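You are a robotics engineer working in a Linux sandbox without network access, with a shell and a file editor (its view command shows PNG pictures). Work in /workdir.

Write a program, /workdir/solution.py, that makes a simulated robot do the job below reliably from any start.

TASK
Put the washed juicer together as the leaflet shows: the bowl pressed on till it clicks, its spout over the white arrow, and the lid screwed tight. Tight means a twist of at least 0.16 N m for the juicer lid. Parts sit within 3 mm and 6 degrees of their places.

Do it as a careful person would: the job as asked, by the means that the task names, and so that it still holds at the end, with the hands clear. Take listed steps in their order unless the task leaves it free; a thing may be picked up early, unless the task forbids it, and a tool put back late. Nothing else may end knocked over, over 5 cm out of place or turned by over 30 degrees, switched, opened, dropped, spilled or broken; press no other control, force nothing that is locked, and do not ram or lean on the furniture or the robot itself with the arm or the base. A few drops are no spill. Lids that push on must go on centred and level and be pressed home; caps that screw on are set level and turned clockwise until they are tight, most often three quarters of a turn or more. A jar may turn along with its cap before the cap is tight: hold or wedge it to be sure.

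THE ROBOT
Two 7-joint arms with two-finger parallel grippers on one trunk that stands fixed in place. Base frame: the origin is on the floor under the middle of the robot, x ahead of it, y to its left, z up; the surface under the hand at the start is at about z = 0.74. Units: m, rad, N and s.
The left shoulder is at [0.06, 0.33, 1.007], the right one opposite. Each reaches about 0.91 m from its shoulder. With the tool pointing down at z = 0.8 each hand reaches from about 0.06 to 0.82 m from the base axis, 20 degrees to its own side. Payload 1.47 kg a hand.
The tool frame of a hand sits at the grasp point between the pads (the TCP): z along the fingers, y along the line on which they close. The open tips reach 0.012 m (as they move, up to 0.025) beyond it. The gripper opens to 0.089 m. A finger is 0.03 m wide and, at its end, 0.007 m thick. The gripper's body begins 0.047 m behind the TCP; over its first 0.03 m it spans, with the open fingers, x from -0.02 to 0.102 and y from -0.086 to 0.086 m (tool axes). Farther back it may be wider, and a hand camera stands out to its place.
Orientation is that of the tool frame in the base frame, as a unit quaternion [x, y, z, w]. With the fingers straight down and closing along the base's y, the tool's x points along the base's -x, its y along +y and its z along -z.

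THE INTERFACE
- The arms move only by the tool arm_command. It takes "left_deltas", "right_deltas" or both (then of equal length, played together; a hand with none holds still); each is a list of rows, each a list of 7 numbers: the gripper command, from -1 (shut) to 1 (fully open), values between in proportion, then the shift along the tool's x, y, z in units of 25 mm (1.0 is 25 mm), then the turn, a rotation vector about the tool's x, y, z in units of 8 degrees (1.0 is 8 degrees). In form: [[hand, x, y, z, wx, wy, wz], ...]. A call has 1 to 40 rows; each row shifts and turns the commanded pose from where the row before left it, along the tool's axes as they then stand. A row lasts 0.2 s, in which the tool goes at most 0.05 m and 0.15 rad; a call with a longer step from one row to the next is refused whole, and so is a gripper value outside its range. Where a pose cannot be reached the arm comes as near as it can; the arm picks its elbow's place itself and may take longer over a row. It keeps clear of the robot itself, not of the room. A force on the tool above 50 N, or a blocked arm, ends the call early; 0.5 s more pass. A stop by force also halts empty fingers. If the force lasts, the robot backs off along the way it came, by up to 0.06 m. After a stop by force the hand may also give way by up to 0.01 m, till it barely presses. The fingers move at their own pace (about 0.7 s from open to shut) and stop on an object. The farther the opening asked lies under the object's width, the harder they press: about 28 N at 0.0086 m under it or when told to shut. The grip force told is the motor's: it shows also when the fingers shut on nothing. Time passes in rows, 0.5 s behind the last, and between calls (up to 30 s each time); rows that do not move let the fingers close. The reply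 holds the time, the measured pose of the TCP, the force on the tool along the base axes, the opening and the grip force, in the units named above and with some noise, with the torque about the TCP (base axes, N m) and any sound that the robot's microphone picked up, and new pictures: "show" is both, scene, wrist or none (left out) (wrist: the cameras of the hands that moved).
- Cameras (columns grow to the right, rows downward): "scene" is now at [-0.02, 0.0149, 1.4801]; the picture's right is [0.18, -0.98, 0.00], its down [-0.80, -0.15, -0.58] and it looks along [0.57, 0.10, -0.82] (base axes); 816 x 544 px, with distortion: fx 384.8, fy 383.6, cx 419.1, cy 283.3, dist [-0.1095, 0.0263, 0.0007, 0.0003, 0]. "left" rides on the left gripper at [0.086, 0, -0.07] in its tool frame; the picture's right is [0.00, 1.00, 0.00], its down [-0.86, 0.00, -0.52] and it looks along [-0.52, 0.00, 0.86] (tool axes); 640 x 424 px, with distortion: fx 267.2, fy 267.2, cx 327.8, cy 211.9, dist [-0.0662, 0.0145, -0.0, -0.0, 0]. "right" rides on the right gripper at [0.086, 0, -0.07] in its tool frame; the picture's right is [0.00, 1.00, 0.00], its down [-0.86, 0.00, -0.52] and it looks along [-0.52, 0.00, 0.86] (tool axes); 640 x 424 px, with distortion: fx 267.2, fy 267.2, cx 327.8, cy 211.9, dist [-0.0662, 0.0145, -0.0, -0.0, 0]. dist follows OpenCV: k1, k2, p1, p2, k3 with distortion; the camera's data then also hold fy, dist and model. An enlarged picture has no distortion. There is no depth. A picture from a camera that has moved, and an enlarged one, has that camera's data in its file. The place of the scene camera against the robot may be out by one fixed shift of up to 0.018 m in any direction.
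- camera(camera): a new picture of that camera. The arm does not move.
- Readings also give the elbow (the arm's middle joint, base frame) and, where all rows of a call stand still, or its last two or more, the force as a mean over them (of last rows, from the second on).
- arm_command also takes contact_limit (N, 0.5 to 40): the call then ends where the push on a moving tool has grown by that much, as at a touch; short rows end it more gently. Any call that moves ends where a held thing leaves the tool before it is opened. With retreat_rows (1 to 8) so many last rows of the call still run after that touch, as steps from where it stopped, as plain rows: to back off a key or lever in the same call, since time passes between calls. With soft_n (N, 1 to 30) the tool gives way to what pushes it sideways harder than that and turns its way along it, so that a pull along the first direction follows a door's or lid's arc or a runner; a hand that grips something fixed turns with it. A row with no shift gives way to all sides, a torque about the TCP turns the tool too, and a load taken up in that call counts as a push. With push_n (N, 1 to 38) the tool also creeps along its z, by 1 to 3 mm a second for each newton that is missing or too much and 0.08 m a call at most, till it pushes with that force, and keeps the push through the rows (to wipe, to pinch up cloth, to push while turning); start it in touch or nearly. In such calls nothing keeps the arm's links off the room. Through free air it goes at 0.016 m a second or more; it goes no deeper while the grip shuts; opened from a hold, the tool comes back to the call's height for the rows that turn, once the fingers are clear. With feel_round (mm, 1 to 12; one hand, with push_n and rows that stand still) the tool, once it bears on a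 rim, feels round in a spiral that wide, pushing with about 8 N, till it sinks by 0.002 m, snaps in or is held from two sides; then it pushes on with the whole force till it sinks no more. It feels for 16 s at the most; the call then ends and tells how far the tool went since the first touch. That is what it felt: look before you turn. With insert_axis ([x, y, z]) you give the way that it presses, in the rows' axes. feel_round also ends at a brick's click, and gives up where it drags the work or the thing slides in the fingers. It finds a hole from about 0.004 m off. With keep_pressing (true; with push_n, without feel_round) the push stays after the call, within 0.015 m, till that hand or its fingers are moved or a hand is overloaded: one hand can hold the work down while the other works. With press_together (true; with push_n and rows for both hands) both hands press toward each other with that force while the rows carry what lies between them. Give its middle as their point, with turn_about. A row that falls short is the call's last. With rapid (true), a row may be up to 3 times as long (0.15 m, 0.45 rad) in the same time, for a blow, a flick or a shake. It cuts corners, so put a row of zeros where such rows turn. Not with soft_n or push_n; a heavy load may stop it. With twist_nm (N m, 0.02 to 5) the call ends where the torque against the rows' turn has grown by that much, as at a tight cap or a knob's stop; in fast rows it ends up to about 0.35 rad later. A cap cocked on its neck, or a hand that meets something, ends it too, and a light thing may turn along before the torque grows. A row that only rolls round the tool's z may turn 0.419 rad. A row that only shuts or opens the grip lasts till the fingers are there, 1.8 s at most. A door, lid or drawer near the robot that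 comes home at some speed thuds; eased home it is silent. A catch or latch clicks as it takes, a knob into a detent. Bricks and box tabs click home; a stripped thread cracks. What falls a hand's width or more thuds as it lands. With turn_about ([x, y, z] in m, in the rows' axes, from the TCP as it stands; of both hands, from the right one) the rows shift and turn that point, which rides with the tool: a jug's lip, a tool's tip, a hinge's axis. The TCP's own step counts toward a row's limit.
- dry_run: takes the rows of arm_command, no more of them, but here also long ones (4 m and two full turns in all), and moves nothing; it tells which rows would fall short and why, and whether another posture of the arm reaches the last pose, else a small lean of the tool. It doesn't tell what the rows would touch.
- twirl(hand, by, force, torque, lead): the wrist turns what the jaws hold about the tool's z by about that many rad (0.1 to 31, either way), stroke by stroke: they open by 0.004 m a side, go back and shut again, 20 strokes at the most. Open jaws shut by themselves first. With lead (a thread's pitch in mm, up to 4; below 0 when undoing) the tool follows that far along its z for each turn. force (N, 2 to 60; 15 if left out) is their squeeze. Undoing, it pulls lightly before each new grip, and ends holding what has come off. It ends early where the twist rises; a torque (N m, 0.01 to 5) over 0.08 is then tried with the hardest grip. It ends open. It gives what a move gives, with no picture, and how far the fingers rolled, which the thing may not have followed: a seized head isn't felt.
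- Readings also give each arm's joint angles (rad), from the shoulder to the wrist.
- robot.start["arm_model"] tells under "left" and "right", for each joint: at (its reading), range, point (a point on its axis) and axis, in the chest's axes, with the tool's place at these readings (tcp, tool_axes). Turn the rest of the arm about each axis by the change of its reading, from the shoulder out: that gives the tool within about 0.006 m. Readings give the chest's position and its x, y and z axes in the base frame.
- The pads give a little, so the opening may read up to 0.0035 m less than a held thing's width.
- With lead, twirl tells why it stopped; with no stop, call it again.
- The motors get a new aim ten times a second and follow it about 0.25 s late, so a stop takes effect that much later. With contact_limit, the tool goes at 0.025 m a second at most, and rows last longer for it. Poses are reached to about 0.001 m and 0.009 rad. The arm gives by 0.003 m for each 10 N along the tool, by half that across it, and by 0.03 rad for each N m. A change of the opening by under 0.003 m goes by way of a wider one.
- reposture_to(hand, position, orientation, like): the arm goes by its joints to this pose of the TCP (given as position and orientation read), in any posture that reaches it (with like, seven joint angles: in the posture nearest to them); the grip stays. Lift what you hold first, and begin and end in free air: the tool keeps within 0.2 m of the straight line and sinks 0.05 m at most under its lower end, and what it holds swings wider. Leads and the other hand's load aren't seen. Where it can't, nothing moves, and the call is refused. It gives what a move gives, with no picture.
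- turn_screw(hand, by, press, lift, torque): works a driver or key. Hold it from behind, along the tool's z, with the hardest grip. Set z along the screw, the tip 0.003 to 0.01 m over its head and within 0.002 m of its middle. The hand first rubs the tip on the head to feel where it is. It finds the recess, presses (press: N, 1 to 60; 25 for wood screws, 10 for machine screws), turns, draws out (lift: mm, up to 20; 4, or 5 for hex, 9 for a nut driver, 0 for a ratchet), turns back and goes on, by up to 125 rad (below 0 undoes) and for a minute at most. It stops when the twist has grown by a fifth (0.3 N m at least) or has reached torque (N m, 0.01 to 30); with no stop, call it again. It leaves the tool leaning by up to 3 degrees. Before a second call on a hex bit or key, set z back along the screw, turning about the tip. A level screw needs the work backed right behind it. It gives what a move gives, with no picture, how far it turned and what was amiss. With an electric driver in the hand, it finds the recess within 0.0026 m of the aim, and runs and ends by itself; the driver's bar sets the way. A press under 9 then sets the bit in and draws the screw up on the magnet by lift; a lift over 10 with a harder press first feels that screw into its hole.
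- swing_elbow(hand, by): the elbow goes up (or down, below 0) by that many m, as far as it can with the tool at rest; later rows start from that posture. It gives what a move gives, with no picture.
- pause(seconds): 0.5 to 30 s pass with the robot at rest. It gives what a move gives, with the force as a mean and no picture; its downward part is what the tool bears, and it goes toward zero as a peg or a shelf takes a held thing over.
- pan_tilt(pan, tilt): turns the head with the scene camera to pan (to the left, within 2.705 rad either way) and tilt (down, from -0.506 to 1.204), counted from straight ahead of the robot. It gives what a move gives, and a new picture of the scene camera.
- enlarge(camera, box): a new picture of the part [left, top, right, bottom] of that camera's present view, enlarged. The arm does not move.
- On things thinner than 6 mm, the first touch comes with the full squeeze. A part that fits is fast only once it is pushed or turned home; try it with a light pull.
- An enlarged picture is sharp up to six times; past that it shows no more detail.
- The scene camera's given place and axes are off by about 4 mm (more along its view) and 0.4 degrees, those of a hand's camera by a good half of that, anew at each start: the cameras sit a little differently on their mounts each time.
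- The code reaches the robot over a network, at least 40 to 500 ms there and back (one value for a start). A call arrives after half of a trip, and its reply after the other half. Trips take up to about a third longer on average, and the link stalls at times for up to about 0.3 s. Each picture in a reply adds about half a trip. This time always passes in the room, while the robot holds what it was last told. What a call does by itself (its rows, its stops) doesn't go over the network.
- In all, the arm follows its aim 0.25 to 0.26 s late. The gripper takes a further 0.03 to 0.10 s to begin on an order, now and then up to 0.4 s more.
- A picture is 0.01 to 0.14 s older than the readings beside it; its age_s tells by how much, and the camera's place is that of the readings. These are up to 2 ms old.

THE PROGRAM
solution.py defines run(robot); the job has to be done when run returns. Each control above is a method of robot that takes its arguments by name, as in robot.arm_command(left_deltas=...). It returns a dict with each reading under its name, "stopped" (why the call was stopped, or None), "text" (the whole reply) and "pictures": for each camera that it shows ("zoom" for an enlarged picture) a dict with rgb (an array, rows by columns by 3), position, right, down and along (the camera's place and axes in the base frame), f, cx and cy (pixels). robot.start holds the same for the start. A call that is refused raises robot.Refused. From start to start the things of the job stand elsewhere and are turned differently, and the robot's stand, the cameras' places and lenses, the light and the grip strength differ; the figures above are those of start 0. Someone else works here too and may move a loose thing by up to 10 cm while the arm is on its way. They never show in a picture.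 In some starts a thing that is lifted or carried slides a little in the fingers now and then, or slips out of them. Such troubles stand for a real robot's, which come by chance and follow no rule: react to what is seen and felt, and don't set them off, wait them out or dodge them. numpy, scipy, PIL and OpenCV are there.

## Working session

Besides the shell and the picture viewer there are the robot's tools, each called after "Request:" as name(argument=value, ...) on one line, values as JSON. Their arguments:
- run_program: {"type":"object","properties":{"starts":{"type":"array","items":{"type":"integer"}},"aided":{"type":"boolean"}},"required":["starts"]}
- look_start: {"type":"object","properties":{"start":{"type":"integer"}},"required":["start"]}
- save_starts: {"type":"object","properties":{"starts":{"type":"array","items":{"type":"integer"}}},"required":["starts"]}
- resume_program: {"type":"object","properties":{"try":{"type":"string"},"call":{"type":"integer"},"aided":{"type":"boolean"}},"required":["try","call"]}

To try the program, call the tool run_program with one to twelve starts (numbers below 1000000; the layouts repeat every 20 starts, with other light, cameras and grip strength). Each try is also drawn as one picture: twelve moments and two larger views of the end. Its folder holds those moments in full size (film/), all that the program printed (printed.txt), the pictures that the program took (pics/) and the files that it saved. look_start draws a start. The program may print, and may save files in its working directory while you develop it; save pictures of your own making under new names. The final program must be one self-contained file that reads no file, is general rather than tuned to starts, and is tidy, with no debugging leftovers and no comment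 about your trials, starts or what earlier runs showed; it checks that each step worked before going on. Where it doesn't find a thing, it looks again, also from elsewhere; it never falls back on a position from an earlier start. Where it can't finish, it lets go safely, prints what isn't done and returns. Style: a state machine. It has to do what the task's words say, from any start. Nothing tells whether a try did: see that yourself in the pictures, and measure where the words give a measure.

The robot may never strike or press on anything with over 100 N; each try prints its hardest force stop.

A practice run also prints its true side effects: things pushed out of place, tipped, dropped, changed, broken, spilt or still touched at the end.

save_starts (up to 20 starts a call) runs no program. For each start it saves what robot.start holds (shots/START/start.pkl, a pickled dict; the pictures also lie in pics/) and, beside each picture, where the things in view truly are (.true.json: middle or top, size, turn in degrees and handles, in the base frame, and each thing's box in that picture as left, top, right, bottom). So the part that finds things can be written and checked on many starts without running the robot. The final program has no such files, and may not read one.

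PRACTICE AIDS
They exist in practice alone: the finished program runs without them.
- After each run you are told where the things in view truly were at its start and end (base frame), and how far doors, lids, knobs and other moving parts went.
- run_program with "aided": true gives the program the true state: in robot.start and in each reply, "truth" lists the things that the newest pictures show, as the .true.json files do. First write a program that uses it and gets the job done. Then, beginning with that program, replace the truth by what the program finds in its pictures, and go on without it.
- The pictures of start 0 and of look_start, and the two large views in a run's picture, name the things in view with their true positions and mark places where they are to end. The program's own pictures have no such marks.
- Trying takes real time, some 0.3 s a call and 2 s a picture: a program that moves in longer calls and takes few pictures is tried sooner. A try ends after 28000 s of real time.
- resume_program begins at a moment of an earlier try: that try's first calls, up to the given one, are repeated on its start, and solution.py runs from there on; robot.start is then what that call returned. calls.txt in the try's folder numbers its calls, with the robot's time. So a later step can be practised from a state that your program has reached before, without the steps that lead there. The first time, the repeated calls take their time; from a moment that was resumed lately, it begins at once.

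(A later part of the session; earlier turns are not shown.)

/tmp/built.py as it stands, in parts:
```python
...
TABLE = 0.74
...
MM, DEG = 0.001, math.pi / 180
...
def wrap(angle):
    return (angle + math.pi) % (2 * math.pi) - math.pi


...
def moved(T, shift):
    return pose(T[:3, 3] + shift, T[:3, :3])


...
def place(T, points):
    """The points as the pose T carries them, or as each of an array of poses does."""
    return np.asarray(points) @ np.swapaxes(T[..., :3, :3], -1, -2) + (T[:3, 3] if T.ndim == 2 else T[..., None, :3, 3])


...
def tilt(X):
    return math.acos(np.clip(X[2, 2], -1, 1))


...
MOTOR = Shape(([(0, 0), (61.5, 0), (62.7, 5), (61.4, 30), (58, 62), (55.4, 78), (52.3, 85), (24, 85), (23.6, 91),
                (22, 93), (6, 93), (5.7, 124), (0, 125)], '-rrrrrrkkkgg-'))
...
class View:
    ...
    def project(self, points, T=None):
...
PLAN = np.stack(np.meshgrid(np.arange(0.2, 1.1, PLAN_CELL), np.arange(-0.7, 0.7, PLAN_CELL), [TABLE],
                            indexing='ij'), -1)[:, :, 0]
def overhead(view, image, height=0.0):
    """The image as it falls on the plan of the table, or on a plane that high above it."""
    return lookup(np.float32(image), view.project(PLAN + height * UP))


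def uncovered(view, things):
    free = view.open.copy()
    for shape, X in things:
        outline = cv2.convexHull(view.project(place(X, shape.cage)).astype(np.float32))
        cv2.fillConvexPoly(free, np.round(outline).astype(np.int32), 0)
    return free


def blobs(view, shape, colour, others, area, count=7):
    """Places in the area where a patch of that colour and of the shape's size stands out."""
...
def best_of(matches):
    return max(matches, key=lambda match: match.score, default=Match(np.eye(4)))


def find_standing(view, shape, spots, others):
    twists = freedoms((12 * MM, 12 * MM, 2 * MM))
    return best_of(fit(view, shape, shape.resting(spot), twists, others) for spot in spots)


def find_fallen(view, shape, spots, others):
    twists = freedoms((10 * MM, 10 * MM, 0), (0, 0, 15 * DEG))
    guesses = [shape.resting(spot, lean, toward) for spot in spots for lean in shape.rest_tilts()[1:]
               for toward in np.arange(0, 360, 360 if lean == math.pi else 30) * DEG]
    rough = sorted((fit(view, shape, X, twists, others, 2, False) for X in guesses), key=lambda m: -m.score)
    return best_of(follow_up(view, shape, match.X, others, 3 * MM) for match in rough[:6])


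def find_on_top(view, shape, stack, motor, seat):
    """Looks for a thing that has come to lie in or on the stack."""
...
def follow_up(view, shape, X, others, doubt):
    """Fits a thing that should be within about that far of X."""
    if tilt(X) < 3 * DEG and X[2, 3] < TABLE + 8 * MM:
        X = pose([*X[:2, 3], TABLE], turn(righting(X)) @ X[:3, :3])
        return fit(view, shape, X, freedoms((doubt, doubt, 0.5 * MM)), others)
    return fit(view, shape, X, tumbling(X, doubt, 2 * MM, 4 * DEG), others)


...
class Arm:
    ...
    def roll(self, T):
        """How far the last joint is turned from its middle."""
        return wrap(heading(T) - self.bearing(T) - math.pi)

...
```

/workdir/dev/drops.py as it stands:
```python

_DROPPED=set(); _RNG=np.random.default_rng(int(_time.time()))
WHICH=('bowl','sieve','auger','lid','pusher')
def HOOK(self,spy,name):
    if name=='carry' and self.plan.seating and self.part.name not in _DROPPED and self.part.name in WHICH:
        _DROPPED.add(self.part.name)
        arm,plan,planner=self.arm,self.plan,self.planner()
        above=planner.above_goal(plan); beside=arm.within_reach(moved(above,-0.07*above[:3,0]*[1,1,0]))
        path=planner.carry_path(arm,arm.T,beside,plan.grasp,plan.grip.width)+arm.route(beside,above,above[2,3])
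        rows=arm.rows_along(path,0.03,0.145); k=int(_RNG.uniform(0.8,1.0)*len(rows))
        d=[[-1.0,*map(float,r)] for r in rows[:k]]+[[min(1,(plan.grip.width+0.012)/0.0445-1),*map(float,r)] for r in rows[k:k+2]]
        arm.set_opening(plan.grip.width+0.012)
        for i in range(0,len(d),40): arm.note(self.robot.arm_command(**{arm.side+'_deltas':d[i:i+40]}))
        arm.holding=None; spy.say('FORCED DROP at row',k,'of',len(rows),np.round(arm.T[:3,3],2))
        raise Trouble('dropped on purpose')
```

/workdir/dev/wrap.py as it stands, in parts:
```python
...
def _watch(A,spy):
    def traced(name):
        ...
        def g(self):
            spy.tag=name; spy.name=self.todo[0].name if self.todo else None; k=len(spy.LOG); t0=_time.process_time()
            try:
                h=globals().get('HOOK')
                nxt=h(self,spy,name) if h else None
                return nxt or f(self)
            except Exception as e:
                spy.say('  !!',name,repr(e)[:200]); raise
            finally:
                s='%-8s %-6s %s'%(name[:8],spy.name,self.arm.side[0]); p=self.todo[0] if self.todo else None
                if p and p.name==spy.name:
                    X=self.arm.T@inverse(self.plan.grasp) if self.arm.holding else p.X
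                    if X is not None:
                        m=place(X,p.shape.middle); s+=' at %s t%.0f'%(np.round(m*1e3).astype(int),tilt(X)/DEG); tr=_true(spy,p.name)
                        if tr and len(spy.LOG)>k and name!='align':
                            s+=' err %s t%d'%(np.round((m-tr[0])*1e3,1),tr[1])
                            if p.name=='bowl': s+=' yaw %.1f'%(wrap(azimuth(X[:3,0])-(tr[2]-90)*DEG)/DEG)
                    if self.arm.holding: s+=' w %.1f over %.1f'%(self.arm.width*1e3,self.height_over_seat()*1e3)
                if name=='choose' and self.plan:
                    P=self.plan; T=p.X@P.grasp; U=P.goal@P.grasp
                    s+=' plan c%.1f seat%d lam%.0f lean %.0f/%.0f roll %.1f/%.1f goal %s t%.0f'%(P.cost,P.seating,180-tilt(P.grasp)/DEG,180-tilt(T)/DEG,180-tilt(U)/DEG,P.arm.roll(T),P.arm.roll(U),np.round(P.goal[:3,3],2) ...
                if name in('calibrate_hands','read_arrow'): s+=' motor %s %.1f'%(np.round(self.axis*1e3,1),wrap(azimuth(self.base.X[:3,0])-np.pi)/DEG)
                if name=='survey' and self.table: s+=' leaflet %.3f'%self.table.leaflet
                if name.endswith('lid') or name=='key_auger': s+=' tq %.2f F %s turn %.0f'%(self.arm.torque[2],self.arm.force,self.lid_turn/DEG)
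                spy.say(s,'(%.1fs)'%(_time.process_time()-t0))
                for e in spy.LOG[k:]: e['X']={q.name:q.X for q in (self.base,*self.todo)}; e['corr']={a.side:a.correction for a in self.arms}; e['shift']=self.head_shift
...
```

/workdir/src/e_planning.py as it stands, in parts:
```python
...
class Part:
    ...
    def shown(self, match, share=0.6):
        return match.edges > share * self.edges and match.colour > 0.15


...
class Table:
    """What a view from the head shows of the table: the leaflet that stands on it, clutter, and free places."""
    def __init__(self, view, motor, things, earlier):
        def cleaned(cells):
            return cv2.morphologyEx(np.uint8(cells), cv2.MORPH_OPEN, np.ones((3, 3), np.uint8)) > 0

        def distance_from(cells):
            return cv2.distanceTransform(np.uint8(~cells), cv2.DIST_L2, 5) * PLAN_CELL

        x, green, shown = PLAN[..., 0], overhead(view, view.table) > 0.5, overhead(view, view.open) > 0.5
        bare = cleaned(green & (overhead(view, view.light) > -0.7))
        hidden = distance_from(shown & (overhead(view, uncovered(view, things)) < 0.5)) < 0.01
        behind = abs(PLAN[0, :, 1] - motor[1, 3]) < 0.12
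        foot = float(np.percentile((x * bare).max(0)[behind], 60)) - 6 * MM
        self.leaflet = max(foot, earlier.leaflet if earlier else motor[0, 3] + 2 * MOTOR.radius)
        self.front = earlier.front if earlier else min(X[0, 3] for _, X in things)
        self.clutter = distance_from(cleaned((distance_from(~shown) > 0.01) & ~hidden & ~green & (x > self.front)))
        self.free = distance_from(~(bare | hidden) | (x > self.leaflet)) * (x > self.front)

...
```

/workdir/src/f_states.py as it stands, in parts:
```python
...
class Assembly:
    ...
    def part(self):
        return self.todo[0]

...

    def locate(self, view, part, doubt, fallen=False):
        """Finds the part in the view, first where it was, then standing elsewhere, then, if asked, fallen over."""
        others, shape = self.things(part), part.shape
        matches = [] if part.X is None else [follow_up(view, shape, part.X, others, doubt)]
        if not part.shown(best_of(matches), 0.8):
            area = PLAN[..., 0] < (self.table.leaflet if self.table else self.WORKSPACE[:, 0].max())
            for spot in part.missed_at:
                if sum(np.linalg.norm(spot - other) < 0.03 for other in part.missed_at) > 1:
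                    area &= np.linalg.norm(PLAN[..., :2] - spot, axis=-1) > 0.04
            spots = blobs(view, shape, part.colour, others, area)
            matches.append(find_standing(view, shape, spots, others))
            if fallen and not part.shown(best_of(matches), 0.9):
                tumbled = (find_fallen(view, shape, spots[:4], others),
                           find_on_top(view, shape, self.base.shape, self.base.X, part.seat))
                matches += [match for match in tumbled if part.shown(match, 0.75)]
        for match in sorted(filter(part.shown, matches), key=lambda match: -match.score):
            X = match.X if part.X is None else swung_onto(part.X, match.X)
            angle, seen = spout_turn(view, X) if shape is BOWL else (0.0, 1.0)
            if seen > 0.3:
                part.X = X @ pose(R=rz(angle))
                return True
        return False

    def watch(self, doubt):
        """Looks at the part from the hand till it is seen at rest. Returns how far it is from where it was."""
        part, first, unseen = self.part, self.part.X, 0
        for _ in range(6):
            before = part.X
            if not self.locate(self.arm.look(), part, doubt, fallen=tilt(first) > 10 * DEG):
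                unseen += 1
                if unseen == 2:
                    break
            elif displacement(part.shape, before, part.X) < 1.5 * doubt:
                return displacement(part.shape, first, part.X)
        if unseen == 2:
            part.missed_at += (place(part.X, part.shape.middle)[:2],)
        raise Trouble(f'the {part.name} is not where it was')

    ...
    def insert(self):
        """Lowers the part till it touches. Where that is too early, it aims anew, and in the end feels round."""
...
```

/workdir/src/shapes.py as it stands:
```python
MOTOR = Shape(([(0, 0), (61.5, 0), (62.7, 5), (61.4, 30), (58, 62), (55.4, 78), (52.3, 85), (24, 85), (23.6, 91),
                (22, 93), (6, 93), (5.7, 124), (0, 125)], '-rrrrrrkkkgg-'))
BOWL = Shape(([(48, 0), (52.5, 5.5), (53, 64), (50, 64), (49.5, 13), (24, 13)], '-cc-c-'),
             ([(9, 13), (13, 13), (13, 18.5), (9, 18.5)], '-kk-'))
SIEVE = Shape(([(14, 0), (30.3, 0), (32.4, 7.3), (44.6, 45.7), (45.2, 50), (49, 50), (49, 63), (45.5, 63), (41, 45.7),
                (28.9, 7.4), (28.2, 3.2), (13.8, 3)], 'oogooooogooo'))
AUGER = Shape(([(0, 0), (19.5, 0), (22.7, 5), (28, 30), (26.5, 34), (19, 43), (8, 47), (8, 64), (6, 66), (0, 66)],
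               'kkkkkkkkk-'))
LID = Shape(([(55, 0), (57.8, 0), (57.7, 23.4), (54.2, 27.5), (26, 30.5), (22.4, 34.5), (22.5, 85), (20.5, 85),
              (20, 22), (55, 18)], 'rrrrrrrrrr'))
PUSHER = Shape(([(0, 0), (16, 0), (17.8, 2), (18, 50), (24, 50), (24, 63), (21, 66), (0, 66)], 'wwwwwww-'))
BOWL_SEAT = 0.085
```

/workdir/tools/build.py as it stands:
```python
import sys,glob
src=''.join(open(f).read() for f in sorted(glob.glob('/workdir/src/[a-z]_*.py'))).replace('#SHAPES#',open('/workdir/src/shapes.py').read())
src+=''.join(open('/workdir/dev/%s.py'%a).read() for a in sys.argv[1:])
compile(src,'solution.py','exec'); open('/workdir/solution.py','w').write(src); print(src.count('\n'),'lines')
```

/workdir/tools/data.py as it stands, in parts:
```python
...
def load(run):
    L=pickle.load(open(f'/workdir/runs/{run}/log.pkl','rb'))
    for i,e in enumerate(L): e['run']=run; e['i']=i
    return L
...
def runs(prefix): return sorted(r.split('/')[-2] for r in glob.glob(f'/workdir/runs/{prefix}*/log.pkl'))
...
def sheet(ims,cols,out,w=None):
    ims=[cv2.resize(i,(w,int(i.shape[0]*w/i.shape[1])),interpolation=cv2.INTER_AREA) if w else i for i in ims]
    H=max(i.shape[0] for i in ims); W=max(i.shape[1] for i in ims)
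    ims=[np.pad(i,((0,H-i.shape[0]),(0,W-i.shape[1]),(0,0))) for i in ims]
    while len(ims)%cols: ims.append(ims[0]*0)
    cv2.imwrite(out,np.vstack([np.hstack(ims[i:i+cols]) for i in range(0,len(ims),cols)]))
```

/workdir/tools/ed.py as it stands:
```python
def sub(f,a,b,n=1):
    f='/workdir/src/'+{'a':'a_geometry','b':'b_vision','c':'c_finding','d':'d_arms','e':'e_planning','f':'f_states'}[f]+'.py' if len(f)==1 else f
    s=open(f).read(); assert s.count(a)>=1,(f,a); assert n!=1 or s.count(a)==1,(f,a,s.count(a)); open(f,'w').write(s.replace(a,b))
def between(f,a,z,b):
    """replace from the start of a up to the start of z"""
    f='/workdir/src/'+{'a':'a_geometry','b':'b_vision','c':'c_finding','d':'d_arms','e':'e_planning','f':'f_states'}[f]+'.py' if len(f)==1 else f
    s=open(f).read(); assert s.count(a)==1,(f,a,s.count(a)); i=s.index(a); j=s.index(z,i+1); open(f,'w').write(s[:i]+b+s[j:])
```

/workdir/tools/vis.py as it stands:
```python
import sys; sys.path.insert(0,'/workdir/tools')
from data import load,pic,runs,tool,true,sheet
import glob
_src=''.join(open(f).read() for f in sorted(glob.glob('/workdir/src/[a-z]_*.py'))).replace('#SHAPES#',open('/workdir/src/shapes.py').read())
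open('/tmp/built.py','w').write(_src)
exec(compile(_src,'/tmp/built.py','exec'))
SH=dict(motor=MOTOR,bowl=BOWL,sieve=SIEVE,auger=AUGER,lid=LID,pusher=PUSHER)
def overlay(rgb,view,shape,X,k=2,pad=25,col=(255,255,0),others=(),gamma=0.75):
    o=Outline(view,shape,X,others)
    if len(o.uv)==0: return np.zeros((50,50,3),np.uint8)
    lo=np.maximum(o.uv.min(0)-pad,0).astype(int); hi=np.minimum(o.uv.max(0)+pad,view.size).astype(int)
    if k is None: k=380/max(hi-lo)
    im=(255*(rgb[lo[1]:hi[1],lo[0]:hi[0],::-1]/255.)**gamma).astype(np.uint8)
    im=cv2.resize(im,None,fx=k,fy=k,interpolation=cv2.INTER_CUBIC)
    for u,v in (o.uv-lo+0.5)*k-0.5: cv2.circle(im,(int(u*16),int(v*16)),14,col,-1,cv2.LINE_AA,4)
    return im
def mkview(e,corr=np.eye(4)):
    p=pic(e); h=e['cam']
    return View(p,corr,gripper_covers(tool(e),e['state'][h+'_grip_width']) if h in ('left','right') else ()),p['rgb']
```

```bash
cd /workdir; python3 tools/drops.py 034 | cut -c1-600; grep -n -E "FORCED" runs/034*/trace.txt | cut -c1-120
```

```text
034_start0 ['348', '666.0'] Not done: the lid is not in its place; the pusher is not in its place.
   35 DROP sur(bow [498 85 794] t88/t90 e23) L20/68/20 ok 
   81 DROP sur(sie [ 481 -138 771] t0/t0 e3) R0/0/0 
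   100 SLIP sur(sie [ 491 -195 771] t0/t0 e3) R0/0/0 ok 
   143 DROP sur(aug [567 -25 909] t39/t25 e22) R30/12/30 L30/48/30 L45/29/45>t0 L10/13/10 L45/14/45>t0 L30/16/30 L20/21/20 L75/3/60>t15 L30/49/30 !219: approach the auger is not where it was sur(aug [567 -24 909] t39/t25 e22) L30/19/30 L30/49/30 !234: approach the auger is not where it was sur(aug [567 -25 909] t39/t25 e22) R30/9/30 R30/6/30 ok 
   284 DROP sur(lid ?) !314: search the lid is not to be seen sea(lid ?) sur(lid ?) !344: search the lid is not to be seen sea(lid ?) sur(lid ?)
034_start11 ['165', '373.7'] Not done: the sieve is not in its place; the auger is not in its place; the lid is not in its place;
   35 DROP sur(bow [ 568 -138 772] t0/t0 e1) R0/0/0 ok 
   81 DROP sur(sie ?) !111: search the sieve is not to be seen sea(sie ?) sur(sie ?) sea(sie [685 -77 894] t33/t69 e855) R15/18/15 !131: approach the sieve is not where it was sur(sie ?) !161: search the sieve is not to be seen sea(sie ?) sur(sie ?)
034_start3 ['143', '273.3'] Not done: the auger is not in its place; the lid is not in its place; the pusher is not in its place
   35 DROP sur(bow [461 114 772] t0/t0 e2) R0/0/0 ok 
   81 DROP sur(sie [406 120 773] t0/t0 e2) L0/0/0 ok 
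   124 DROP sur(aug [572 82 890] t64/t57 e6) !130: choose no way to take hold of the auger L0/64/0 sur(aug [572 82 890] t64/t57 e6) !132: choose no way to take hold of the auger L0/64/0 sur(aug [572 82 890] t64/t57 e6) !134: choose no way to take hold of the auger L0/64/0 sur(aug [568 82 894] t65/t57 e5) L90/25/75>t15 sur(aug ?)
034_start5 ['285', '687.3'] Not done: the sieve is not in its place; the auger is not in its place; the lid is not in its place;
   35 DROP sur(bow [ 613 -266 773] t0/t0 e1) R0/0/0 ok 
   81 DROP sur(sie ?) sea(sie [ 610 -123 904] t32/t69 e865) R15/18/15 !101: approach the sieve is not where it was sur(sie ?) sea(sie [ 615 -121 904] t32/t69 e865) R15/18/15 !121: approach the sieve is not where it was sur(sie ?) sea(sie [ 613 -120 904] t32/t69 e865) R0/32/0 !141: approach the sieve is not where it was sur(sie ?) sea(sie [ 622 -119 903] t32/t69 e864) R0/32/0 !161: approach the sieve is not where it was sur(sie ?) sea(sie [ 615 -121 904] t32/t69 e865) R15/18/15 !181: approach the sieve is not where it was sur(sie ?) sea(sie [ 609 -125 902] t32/t69 e863) R15/18/15 !201: approach
runs/034_start0/trace.txt:9: 35   84.5 FORCED DROP at row 23 of 28 [ 0.48 -0.01  0.95]
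runs/034_start0/trace.txt:33: 81  169.8 FORCED DROP at row 14 of 17 [ 0.57 -0.08  0.98]
runs/034_start0/trace.txt:63:143  274.7 FORCED DROP at row 17 of 18 [ 0.57 -0.03  0.99]
runs/034_start0/trace.txt:140:284  513.0 FORCED DROP at row 15 of 16 [ 0.57 -0.03  0.99]
runs/034_start11/trace.txt:10: 35   79.8 FORCED DROP at row 18 of 22 [ 0.6  -0.05  0.95]
runs/034_start11/trace.txt:35: 81  151.3 FORCED DROP at row 15 of 18 [ 0.64 -0.11  0.98]
runs/034_start3/trace.txt:9: 35   80.6 FORCED DROP at row 16 of 20 [0.51 0.06 0.95]
runs/034_start3/trace.txt:33: 81  157.0 FORCED DROP at row 13 of 16 [0.53 0.05 0.98]
runs/034_start3/trace.txt:54:124  231.2 FORCED DROP at row 16 of 17 [0.57 0.08 0.99]
runs/034_start5/trace.txt:9: 35   82.6 FORCED DROP at row 18 of 22 [ 0.65 -0.18  0.95]
runs/034_start5/trace.txt:33: 81  152.9 FORCED DROP at row 16 of 20 [ 0.55 -0.11  0.98]
```

View /workdir/runs/034_start3/film.png

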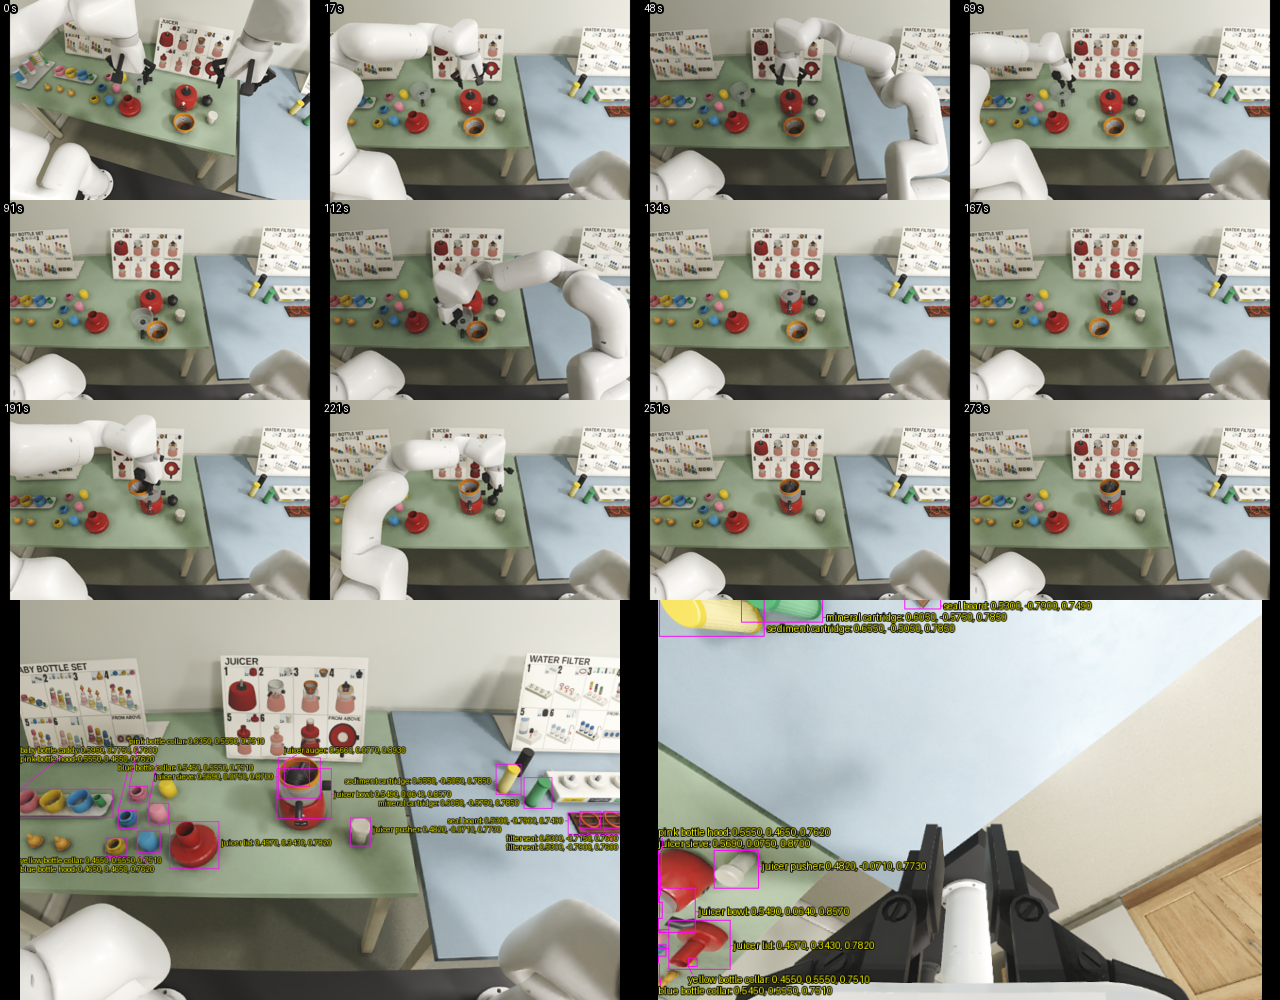

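```bash
cd /workdir; sed -n 30,142p runs/034_start0/trace.txt | grep -v "^ *[0-9]* *[0-9.]* *f \[" | cut -c1-165; ls runs/034_start0; grep -h -o "side effects.*" runs/03[0-4]*/*.txt | head
```

```text
 72  154.4 approach sieve  r at [ 639 -173  772] t0 err [-0.7 -0.9  0.6] t0 (0.1s)
 77  162.5 close_in sieve  r at [ 638 -173  771] t0 err [-1.7 -0.8  0.5] t0 (0.2s)
 80  165.9 take_hol sieve  r at [ 639 -175  779] t1 err [-0.4  1.3  0.8] t1 w 6.8 over -91.7 (0.1s)
 81  169.8 FORCED DROP at row 14 of 17 [ 0.57 -0.08  0.98]
 81  169.8   !! carry Trouble('dropped on purpose')
 81  169.8 carry    sieve  r at [ 638 -175  771] t0 (0.0s)
 83  174.2 recover  sieve  r (0.0s)
 87  181.5 survey   sieve  r at [ 481 -138  771] t0 err [ 3.1  0.3 -0. ] t0 leaflet 0.790 (0.4s)
 88  181.5 choose   sieve  r at [ 481 -138  771] t0 plan c0.0 seat1 lam0 lean 0/0 roll -0.1/0.1 goal [ 0.57 -0.03  0.84] t0 (0.2s)
 90  186.5 approach sieve  r at [ 478 -138  772] t0 err [-0.4 -0.1  0.7] t0 (0.1s)
 95  194.5 close_in sieve  r at [ 477 -138  771] t0 err [-1.  -0.2  0.4] t0 (0.2s)
 98  198.0 take_hol sieve  r at [ 476 -140  778] t0 err [-0.8  0.8  1.4] t2 w 7.8 over -92.1 (0.1s)
100  200.4     .. arm_command [] stopped in row 8 (right hand): the held thing left the tool; the commanded pose is now the measured one
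100  200.4   !! carry Trouble('the part slipped out of the fingers')
100  200.4 carry    sieve  r at [ 476 -140  771] t0 (0.0s)
102  205.0 recover  sieve  r (0.0s)
106  211.5 survey   sieve  r at [ 491 -195  771] t0 err [2.6 0.1 0. ] t0 leaflet 0.790 (0.4s)
107  211.5 choose   sieve  r at [ 491 -195  771] t0 plan c0.0 seat1 lam0 lean 0/0 roll 0.1/0.1 goal [ 0.57 -0.03  0.84] t0 (0.2s)
109  216.4 approach sieve  r at [ 487 -196  772] t0 err [-0.7 -0.6  0.6] t0 (0.1s)
114  224.3 close_in sieve  r at [ 487 -196  771] t0 err [-1.2 -0.6  0.4] t0 (0.2s)
117  228.0 take_hol sieve  r at [ 488 -196  779] t0 err [-0.4  1.6  1.3] t2 w 7.6 over -91.2 (0.1s)
119  231.5 carry    sieve  r at [507 -59 934] t0 w 7.6 over 63.8 (0.0s)
120  231.5     in hand err [-0.7 -0.8 -0.2] tilt 1.6/2
122  233.9     in hand err [-1.3 -0.6 -0.6] tilt 0.0/1
123  235.2 align    sieve  r at [570 -26 931] t0 w 7.6 over 60.1 (0.2s)
124  239.3 insert   sieve  r at [571 -25 869] t0 w 7.6 over -1.2 (0.0s)
126  242.4 release  sieve  r at [ 488 -196  771] t0 (0.0s)
127  242.4 check    sieve  r (0.1s)
131  250.3 survey   auger  r at [718 -51 773] t0 err [2.3 0.6 0. ] t0 leaflet 0.790 (0.6s)
132  250.3 choose   auger  r at [718 -51 773] t0 plan c0.3 seat1 lam10 lean 10/10 roll 0.1/-0.0 goal [ 0.57 -0.03  0.84] t0 (0.1s)
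134  257.6 approach auger  r at [716 -53 773] t0 err [-0.1 -1.2  0. ] t0 (0.1s)
139  266.5 close_in auger  r at [716 -53 773] t0 err [-0.4 -1.4  0.2] t0 (0.1s)
142  269.9 take_hol auger  r at [717 -55 781] t0 err [0.9 0.3 0.1] t0 w 16.0 over -96.4 (0.1s)
143  274.7 FORCED DROP at row 17 of 18 [ 0.57 -0.03  0.99]
143  274.7   !! carry Trouble('dropped on purpose')
143  274.7 carry    auger  r at [717 -54 773] t0 (0.0s)
145  279.3 recover  auger  r (0.0s)
149  286.7 survey   auger  r at [567 -25 909] t39 err [ 6.5  9.2 21.6] t25 leaflet 0.790 (2.8s)
150  286.7 choose   auger  r at [567 -25 909] t39 plan c0.6 seat1 lam30 lean 12/30 roll -0.3/-0.1 goal [ 0.57 -0.03  0.84] t0 (0.1s)
154  299.6 approach auger  r at [ 233 -253  768] t78 err [-328.3 -218.9 -119.3] t25 (2.6s)
157  306.3 choose   auger  l at [ 233 -253  768] t78 plan c1.7 seat1 lam30 lean 48/30 roll -0.3/-1.5 goal [ 0.57 -0.03  0.84] t0 (0.1s)
161  316.0 approach auger  l at [ 179 -136  768] t74 err [-382.2 -102.3 -118.8] t25 (1.5s)
162  316.0     .. dry_run ["right hand would fall short: row 16, 21, 22, 23, 24, 25, 26, 27, 28, 29, 30, 31, 32, 33 (row 16: the arm would meet the robot's body; sho
163  316.0     .. dry_run ['left hand would fall short: row 6, 7, 8, 9, 10, 11, 12, 13, 14, 15, 16, 17, 18, 19, 20, 21, 22, 23, 24 (row 6: the arm would meet the oth
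164  316.0     .. dry_run ["left hand would fall short: row 3, 4, 5, 6, 7, 8, 9, 10, 11, 12, 13, 14, 17, 18, 19, 20, 21 (row 3: the arm would meet the robot's body; 
165  316.0     .. dry_run ['right hand would fall short: row 16, 17, 18, 19, 20, 21, 22, 23, 24 (row 16: the arm would meet the other arm; short by 0.055 m and 0.0 r
166  316.0     .. dry_run ['left hand would fall short: row 5, 6, 7, 8, 9, 10, 11, 12, 13, 14, 15, 16, 17, 18, 19, 20, 21, 22, 33, 34, 35, 36, 37, 38, 39 (row 5: the
167  316.0     .. dry_run ["right hand would fall short: row 10, 11, 12, 15, 16, 17, 18, 19, 20, 21, 22, 23, 24, 25, 26, 27, 28, 29, 30 (row 10: the arm would meet t
168  316.0     .. dry_run ["left hand would fall short: row 3, 4, 5, 6, 7, 8, 9, 10, 11, 12, 13, 14, 18, 19, 20, 21 (row 3: the arm would meet the robot's body; shor
169  316.0     .. dry_run ["right hand would fall short: row 11, 12, 13, 14, 15, 16, 17, 18, 19, 20, 21, 22, 23, 24, 25 (row 11: the arm would meet the robot's body;
170  316.0     .. dry_run ['left hand would fall short: row 5, 6, 7, 8, 9, 10, 11, 12, 13, 14, 15, 16, 17, 18, 19, 20, 21, 22, 23, 24, 25, 26, 27, 36, 37, 38, 39 (ro
171  316.0     .. dry_run ["right hand would fall short: row 7, 8, 9, 10, 11, 12, 13, 14, 15, 16, 17, 18, 19, 20, 21, 22, 23, 24, 25, 26 (row 7: the arm would meet t
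172  316.0     .. dry_run ["right hand would fall short: row 16, 21, 22, 23, 24, 25, 26, 27, 28, 29, 30, 31, 32 (row 16: the arm would meet the robot's body; short b
173  316.0     .. dry_run ['left hand would fall short: row 6, 7, 8, 9, 10, 11, 12, 13, 14, 15, 16, 17, 18, 19, 20, 21, 22, 23 (row 6: the arm would meet the other a
174  316.0 choose   auger  l at [ 179 -136  768] t74 plan c2.4 seat0 lam45 lean 29/45 roll -2.1/0.0 goal [0.41 0.13 0.74] t0 (1.2s)
178  329.5 approach auger  l at [580 -33 887] t20 err [18.5  1.  -0.4] t25 (1.9s)
179  329.5 choose   auger  l at [580 -33 887] t20 plan c0.4 seat1 lam10 lean 13/10 roll -0.8/-0.1 goal [ 0.57 -0.03  0.84] t0 (0.1s)
183  338.1 approach auger  l at [557 -22 881] t35 err [-4.2 11.7 -5.8] t25 (2.4s)
184  338.1     .. dry_run ['right hand would fall short: row 10, 11, 12, 13, 14, 15, 16, 17, 18, 19, 20, 21, 22 (row 10: the arm would meet the other arm; short by 0
185  338.1     .. dry_run ['right hand would fall short: row 10, 11, 12, 13, 14, 15, 16, 17, 18, 19, 20, 21, 22, 23, 24 (row 10: the arm would meet the other arm; sh
186  338.1 choose   auger  l at [557 -22 881] t35 plan c2.1 seat0 lam45 lean 14/45 roll -1.5/-0.4 goal [0.46 0.1  0.74] t0 (0.4s)
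190  345.8 approach auger  l at [562 -27 903] t46 err [ 1.   7.  16.3] t25 (2.8s)
191  345.8 choose   auger  l at [562 -27 903] t46 plan c0.8 seat1 lam30 lean 16/30 roll -1.3/-0.1 goal [ 0.57 -0.03  0.84] t0 (0.1s)
195  350.1 approach auger  l at [555 -35 902] t36 err [-5.7 -1.4 14.6] t25 (0.2s)
196  350.1 choose   auger  l at [555 -35 902] t36 plan c0.6 seat1 lam20 lean 21/20 roll -0.7/0.0 goal [ 0.57 -0.03  0.84] t0 (0.1s)
198  352.6 approach auger  l at [556 -35 900] t34 err [-5.  -1.2 13.2] t25 (0.1s)
202  363.6 close_in auger  l at [330 -96 768] t78 err [-230.8  -62.3 -118.8] t25 (4.5s)
203  363.6     .. dry_run ['right hand would fall short: row 15, 18, 19, 20, 21, 22, 23, 24, 25, 26, 27 (row 15: the arm would meet the other arm; short by 0.023 m a
204  363.6     .. dry_run ['right hand would fall short: row 14, 15, 16, 17, 18, 19, 20, 21, 22, 23, 24, 25, 26, 27, 28, 29, 30, 31, 32, 33, 34, 35, 36, 37, 38, 39 (
205  363.6     .. dry_run ['right hand would fall short: row 18, 19, 20, 21, 22, 23, 24, 25 (row 18: the arm would meet the other arm; short by 0.028 m and 0.0 rad; 
206  363.6     .. dry_run ['right hand would fall short: row 18, 19, 20, 21, 22, 23, 24, 25, 26 (row 18: the arm would meet the other arm; short by 0.032 m and 0.0 r
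207  363.6     .. dry_run ['right hand would fall short: row 14, 15, 16, 17, 18, 19, 20, 21, 22, 23, 24, 25, 26, 27, 28 (row 14: the arm would meet the other arm; sh
208  363.6     .. dry_run ['right hand would fall short: row 25, 26, 27, 28, 29, 30, 31, 32, 33, 34, 35, 36, 37, 38, 39 (row 25: the arm would meet the other arm; sh
209  363.6     .. dry_run ['right hand would fall short: row 10, 11, 12, 13, 14, 15 (row 10: the arm would meet the other arm; short by 0.015 m and 0.105 rad; anothe
210  363.6 choose   auger  l at [330 -96 768] t78 plan c4.5 seat0 lam75 lean 3/60 roll 0.3/0.0 goal [0.4  0.13 0.75] t15 (0.8s)
215  373.3 approach auger  l at [222 527 768] t78 err [-338.6  561.2 -119. ] t25 (3.1s)
216  373.3 choose   auger  l at [222 527 768] t78 plan c3.6 seat1 lam30 lean 49/30 roll -2.6/-1.4 goal [ 0.57 -0.03  0.84] t0 (0.1s)
219  379.6   !! approach Trouble('the auger is not where it was')
219  379.6 approach auger  l at [222 527 768] t78 err [-338.6  561.2 -119. ] t25 (3.1s)
221  387.3 recover  auger  l (0.0s)
225  396.0 survey   auger  l at [567 -24 909] t39 err [ 5.8  9.6 22.2] t25 leaflet 0.790 (2.4s)
226  396.0 choose   auger  l at [567 -24 909] t39 plan c1.2 seat1 lam30 lean 19/30 roll -0.0/0.0 goal [ 0.57 -0.03  0.84] t0 (0.1s)
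230  408.1 approach auger  l at [267 656 768] t78 err [-293.7  690.3 -118.9] t25 (2.1s)
231  408.1 choose   auger  l at [267 656 768] t78 plan c3.9 seat1 lam30 lean 49/30 roll -2.6/1.5 goal [ 0.57 -0.03  0.84] t0 (0.1s)
234  415.6   !! approach Trouble('the auger is not where it was')
234  415.6 approach auger  l at [267 656 768] t78 err [-293.7  690.3 -118.9] t25 (3.0s)
236  423.3 recover  auger  l (0.0s)
240  433.0 survey   auger  l at [567 -25 909] t39 err [ 5.8  9.4 22.3] t25 leaflet 0.790 (2.5s)
241  433.0 choose   auger  r at [567 -25 909] t39 plan c1.6 seat1 lam30 lean 9/30 roll 2.6/1.3 goal [ 0.57 -0.03  0.84] t0 (0.1s)
245  446.8 approach auger  r at [560 -36 882] t24 err [-1.  -1.8 -5.1] t25 (2.3s)
246  446.8 choose   auger  r at [560 -36 882] t24 plan c0.7 seat1 lam30 lean 6/30 roll 0.3/1.3 goal [ 0.57 -0.03  0.84] t0 (0.1s)
248  451.4 approach auger  r at [559 -37 883] t25 err [-2.3 -3.1 -3.7] t25 (0.1s)
253  459.4 close_in auger  r at [560 -35 888] t26 err [-0.9 -0.9  0.8] t25 (0.2s)
256  462.8 take_hol auger  r at [560 -36 895] t25 err [1.  0.4 0.5] t25 w 15.4 over 21.2 (0.1s)
258  466.9 carry    auger  r at [595 -82 950] t0 w 15.4 over 72.5 (0.0s)
259  466.9     in hand err [-0.5  0.8  0.4] tilt 0.0/1
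261  469.3     in hand err [0.1 0.4 1.1] tilt 0.0/1
262  470.6 align    auger  r at [568 -25 945] t0 w 15.4 over 67.6 (0.2s)
263  474.4 insert   auger  r at [568 -25 894] t0 w 15.4 over 16.4 (0.0s)
264  476.0     .. arm_command [] stopped in row 5 (right hand): the torque grew by the amount asked; the commanded pose is now the measured one
265  478.5 key_auge auger  r at [569 -24 878] t0 w 15.4 over 0.1 tq -0.01 F [-0.3 -0.1  4. ] turn 0 (0.0s)
267  481.7 release  auger  r at [561 -35 888] t25 (0.0s)
268  481.7 check    auger  r (0.1s)
272  490.6 survey   lid    r at [388  19 783] t0 err [ 0.8 -0.5  0.6] t0 leaflet 0.790 (0.3s)
273  490.6 choose   lid    r at [388  19 783] t0 plan c0.0 seat1 lam0 lean 0/0 roll -0.3/-0.0 goal [ 0.57 -0.03  0.88] t0 (0.1s)
275  496.7 approach lid    r at [386  18 783] t0 err [-1.5 -1.2  0.6] t0 (0.1s)
280  504.6 close_in lid    r at [386  17 782] t0 err [-1.4 -1.6  0.4] t0 (0.2s)
283  508.5 take_hol lid    r at [387  17 790] t0 err [ 0.6 -0.1  0.2] t0 w 44.7 over -132.3 (0.1s)
284  513.0 FORCED DROP at row 15 of 16 [ 0.57 -0.03  0.99]
284  513.0   !! carry Trouble('dropped on purpose')
284  513.0 carry    lid    r at [386  17 783] t0 (0.0s)
calls.txt
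film
film.png
log.pkl
pics
printed.txt
solution.py
trace.txt
```

```bash
cd /workdir; cat > /tmp/e2.py <<'E'
import sys; sys.path.insert(0,'/workdir/tools')
from ed import *
between('f','    def locate(self','        for match in sorted(filter(part.shown','''    def possible(self, part, spots, within):
        """Whether the part may be at these spots: on the table, near enough to where it was, and not ruled out."""
        def distance(spot):
            return np.linalg.norm(spots[..., :2] - spot[:2], axis=-1)

        near, far = (self.table.edge, self.table.leaflet) if self.table else self.WORKSPACE[[0, -1], 0]
        area = (spots[..., 0] > near) & (spots[..., 0] < far)
        if part.X is not None:
            area &= distance(part.X[:3, 3]) < within
        return area & (sum(distance(spot) < 0.04 for spot in part.missed_at) < 2)

    def locate(self, view, part, doubt, fallen=False, within=math.inf):
        """Finds the part in the view, first where it was, then standing elsewhere, then, if asked, fallen over."""
        others, shape = self.things(part), part.shape
        matches = [] if part.X is None else [follow_up(view, shape, part.X, others, doubt)]
        if not part.shown(best_of(matches), 0.8):
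            spots = blobs(view, shape, part.colour, others, self.possible(part, PLAN, within))
            matches.append(find_standing(view, shape, spots, others))
            if fallen and not part.shown(best_of(matches), 0.9):
                tumbled = [find_fallen(view, shape, spots[:4], others)]
                if self.possible(part, self.axis, within):
                    tumbled.append(find_on_top(view, shape, self.base.shape, self.base.X, part.seat))
                matches += [match for match in tumbled if part.shown(match, 0.75)]
''')
sub('f',"part, doubt, fallen=tilt(first) > 10 * DEG):","part, doubt, fallen=tilt(first) > 10 * DEG, within=0.15):")
sub('f',"place(part.X, part.shape.middle)[:2],)","place(part.X, part.shape.middle),)")
sub('e','''        self.front = earlier.front if''','''        self.edge = earlier.edge if earlier else float(np.percentile(np.where(bare, x, x.max()).min(0)[behind], 20))
        self.front = earlier.front if''')
sub('dev/wrap.py',"s+=' leaflet %.3f'%self.table.leaflet","s+=' leaflet %.3f edge %.3f front %.3f'%(self.table.leaflet,self.table.edge,self.table.front)")
E
python3 /tmp/e2.py; cat > /tmp/edge.py <<'E'
import sys; sys.path.insert(0,'/workdir/tools')
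from vis import *
ims=[]
for r in runs('031')+runs('033')+runs('034'):
    L=load(r)
    es=[e for e in L if e['tag']=='survey' and e['cam']=='zoom' and e['corr']['right'] is not None]
    e=es[0]; v,rgb=mkview(e); v.T=moved(v.T,e['shift'])
    things=[(SH[n],X) for n,X in e['X'].items() if X is not None]
    t=Table(v,e['X']['motor'],things,None)
    print(r,'motor %.3f edge %.3f front %.3f leaflet %.3f'%(e['X']['motor'][0,3],t.edge,t.front,t.leaflet))
    im=rgb[...,::-1].copy()
    for xx,c in ((t.edge,(0,0,255)),(t.leaflet,(255,0,0))):
        uv=v.project(np.array([[xx,y,TABLE] for y in np.linspace(-.4,.45,20)])); cv2.polylines(im,[uv.astype(np.int32)],False,c,2)
    ims.append(im)
sheet(ims[:12],3,'/tmp/a.png',520)
E
python3 /tmp/edge.py
```

```text
031_start10 motor 0.620 edge 0.342 front 0.454 leaflet 0.846
031_start12 motor 0.620 edge 0.279 front 0.498 leaflet 0.850
031_start2 motor 0.570 edge 0.240 front 0.415 leaflet 0.806
031_start6 motor 0.620 edge 0.272 front 0.439 leaflet 0.842
031_start8 motor 0.620 edge 0.368 front 0.486 leaflet 0.834
031_start9 motor 0.620 edge 0.240 front 0.444 leaflet 0.798
033_start1 motor 0.670 edge 0.324 front 0.495 leaflet 0.906
033_start13 motor 0.620 edge 0.352 front 0.437 leaflet 0.858
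033_start4 motor 0.570 edge 0.308 front 0.412 leaflet 0.786
033_start7 motor 0.570 edge 0.324 front 0.406 leaflet 0.774
034_start0 motor 0.569 edge 0.271 front 0.407 leaflet 0.790
034_start11 motor 0.670 edge 0.267 front 0.517 leaflet 0.862
034_start3 motor 0.570 edge 0.240 front 0.411 leaflet 0.766
034_start5 motor 0.620 edge 0.244 front 0.480 leaflet 0.854
```

View /tmp/a.png

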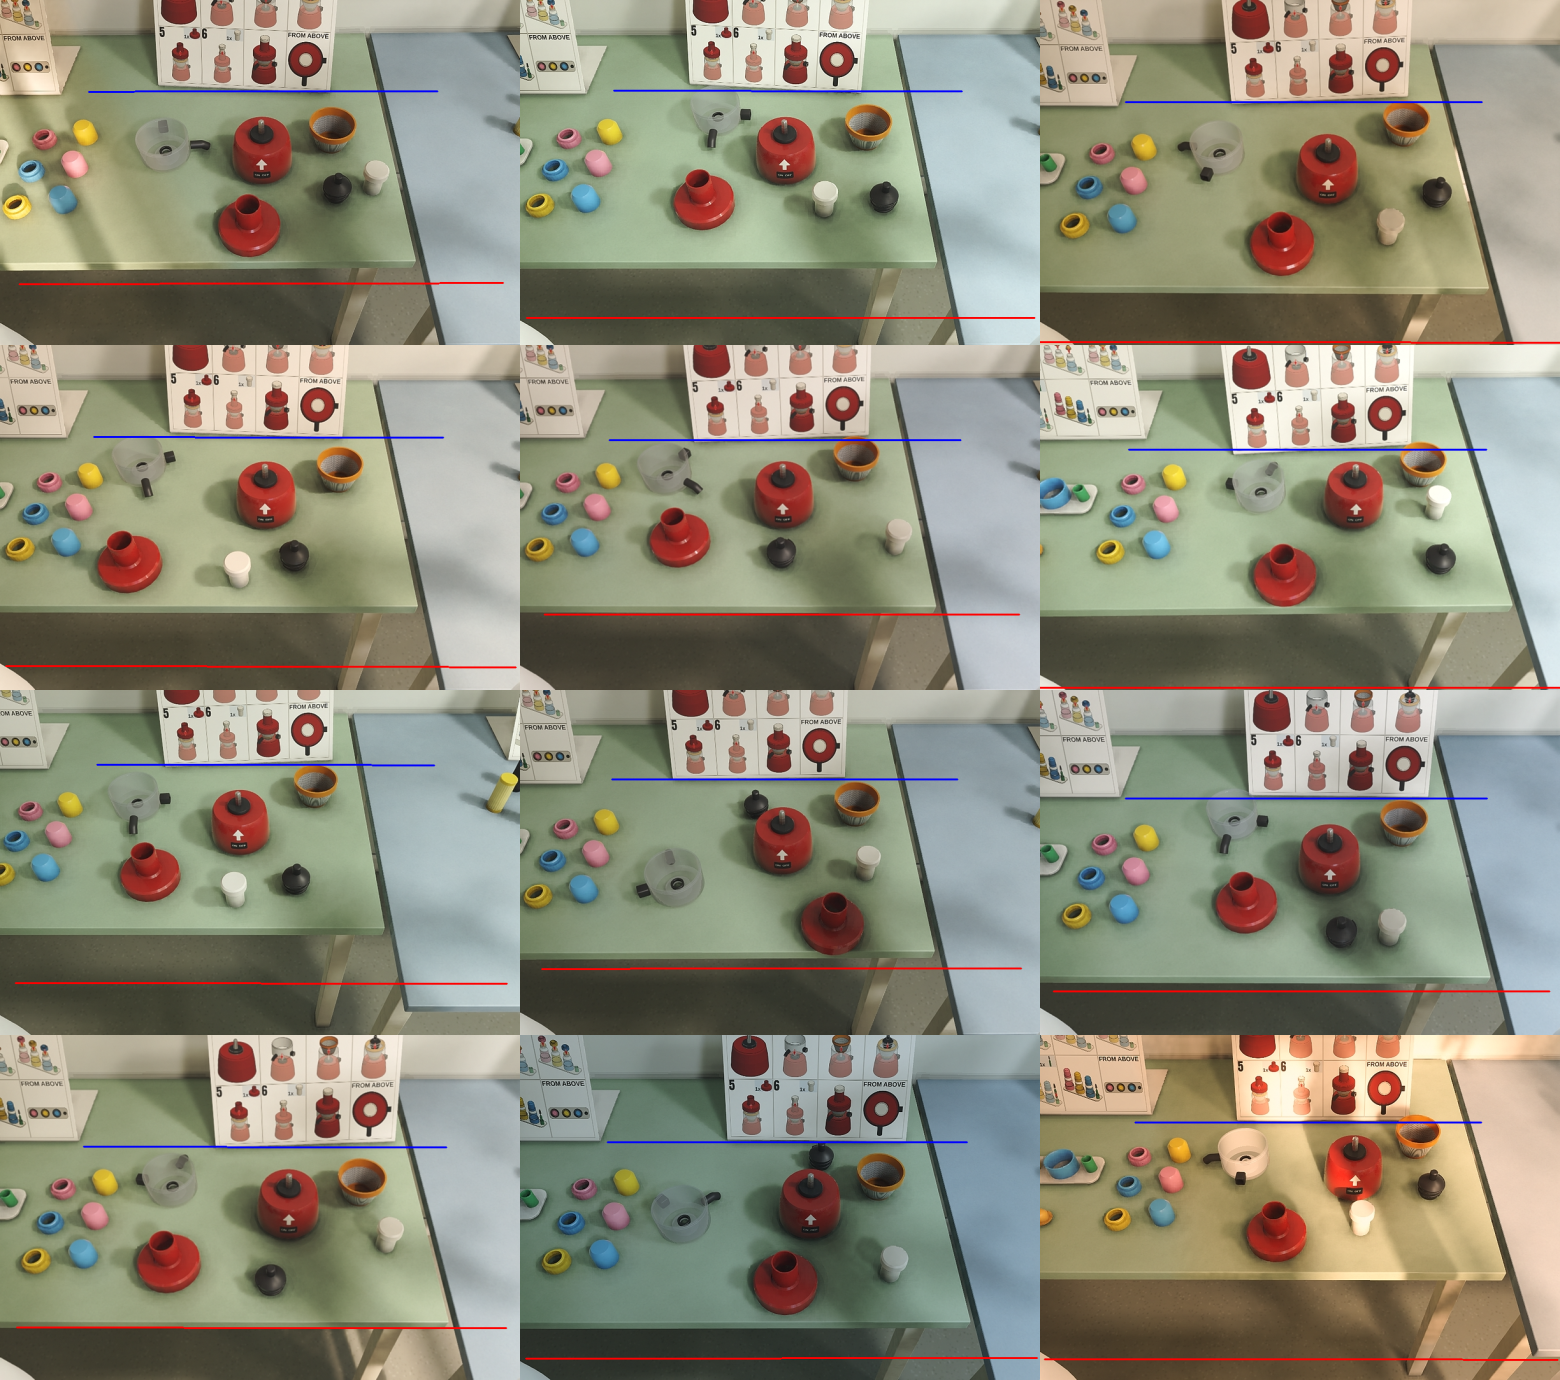

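```bash
cd /workdir; cat > /tmp/e3.py <<'E'
import sys; sys.path.insert(0,'/workdir/tools')
from ed import *
between('e','        x, green, shown = ','        self.clutter = ','''        x, light = PLAN[..., 0], overhead(view, view.light)
        green, shown = overhead(view, view.table) > 0.5, overhead(view, view.open) > 0.5
        bare = cleaned(green & (light > -0.7))
        hidden = distance_from(shown & (overhead(view, uncovered(view, things)) < 0.5)) < 0.01
        aside = abs(PLAN[0, :, 1] - motor[1, 3])
        foot = float(np.percentile((x * bare).max(0)[aside < 0.12], 60)) - 6 * MM
        self.leaflet = max(foot, earlier.leaflet if earlier else motor[0, 3] + 2 * MOTOR.radius)
        if earlier:
            self.edge, self.front = earlier.edge, earlier.front
        else:
            self.front = min(X[0, 3] for _, X in things)
            brightening = np.median((np.roll(light, -2, 0) - light)[:, aside < 0.25], axis=1)
            self.edge = float(x[np.argmax(brightening * (x[:, 0] < self.front)), 0])
''')
E
python3 /tmp/e3.py; python3 /tmp/edge.py
```

```text
031_start10 motor 0.620 edge 0.368 front 0.454 leaflet 0.846
031_start12 motor 0.620 edge 0.368 front 0.498 leaflet 0.850
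031_start2 motor 0.570 edge 0.320 front 0.415 leaflet 0.806
031_start6 motor 0.620 edge 0.368 front 0.439 leaflet 0.842
031_start8 motor 0.620 edge 0.368 front 0.486 leaflet 0.834
031_start9 motor 0.620 edge 0.368 front 0.444 leaflet 0.798
033_start1 motor 0.670 edge 0.416 front 0.495 leaflet 0.906
033_start13 motor 0.620 edge 0.368 front 0.437 leaflet 0.858
033_start4 motor 0.570 edge 0.320 front 0.412 leaflet 0.786
033_start7 motor 0.570 edge 0.320 front 0.406 leaflet 0.774
034_start0 motor 0.569 edge 0.320 front 0.407 leaflet 0.790
034_start11 motor 0.670 edge 0.416 front 0.517 leaflet 0.862
034_start3 motor 0.570 edge 0.320 front 0.411 leaflet 0.766
034_start5 motor 0.620 edge 0.368 front 0.480 leaflet 0.854
```

```bash
cd /workdir; python3 tools/build.py wrap
```

```text
1614 lines
```

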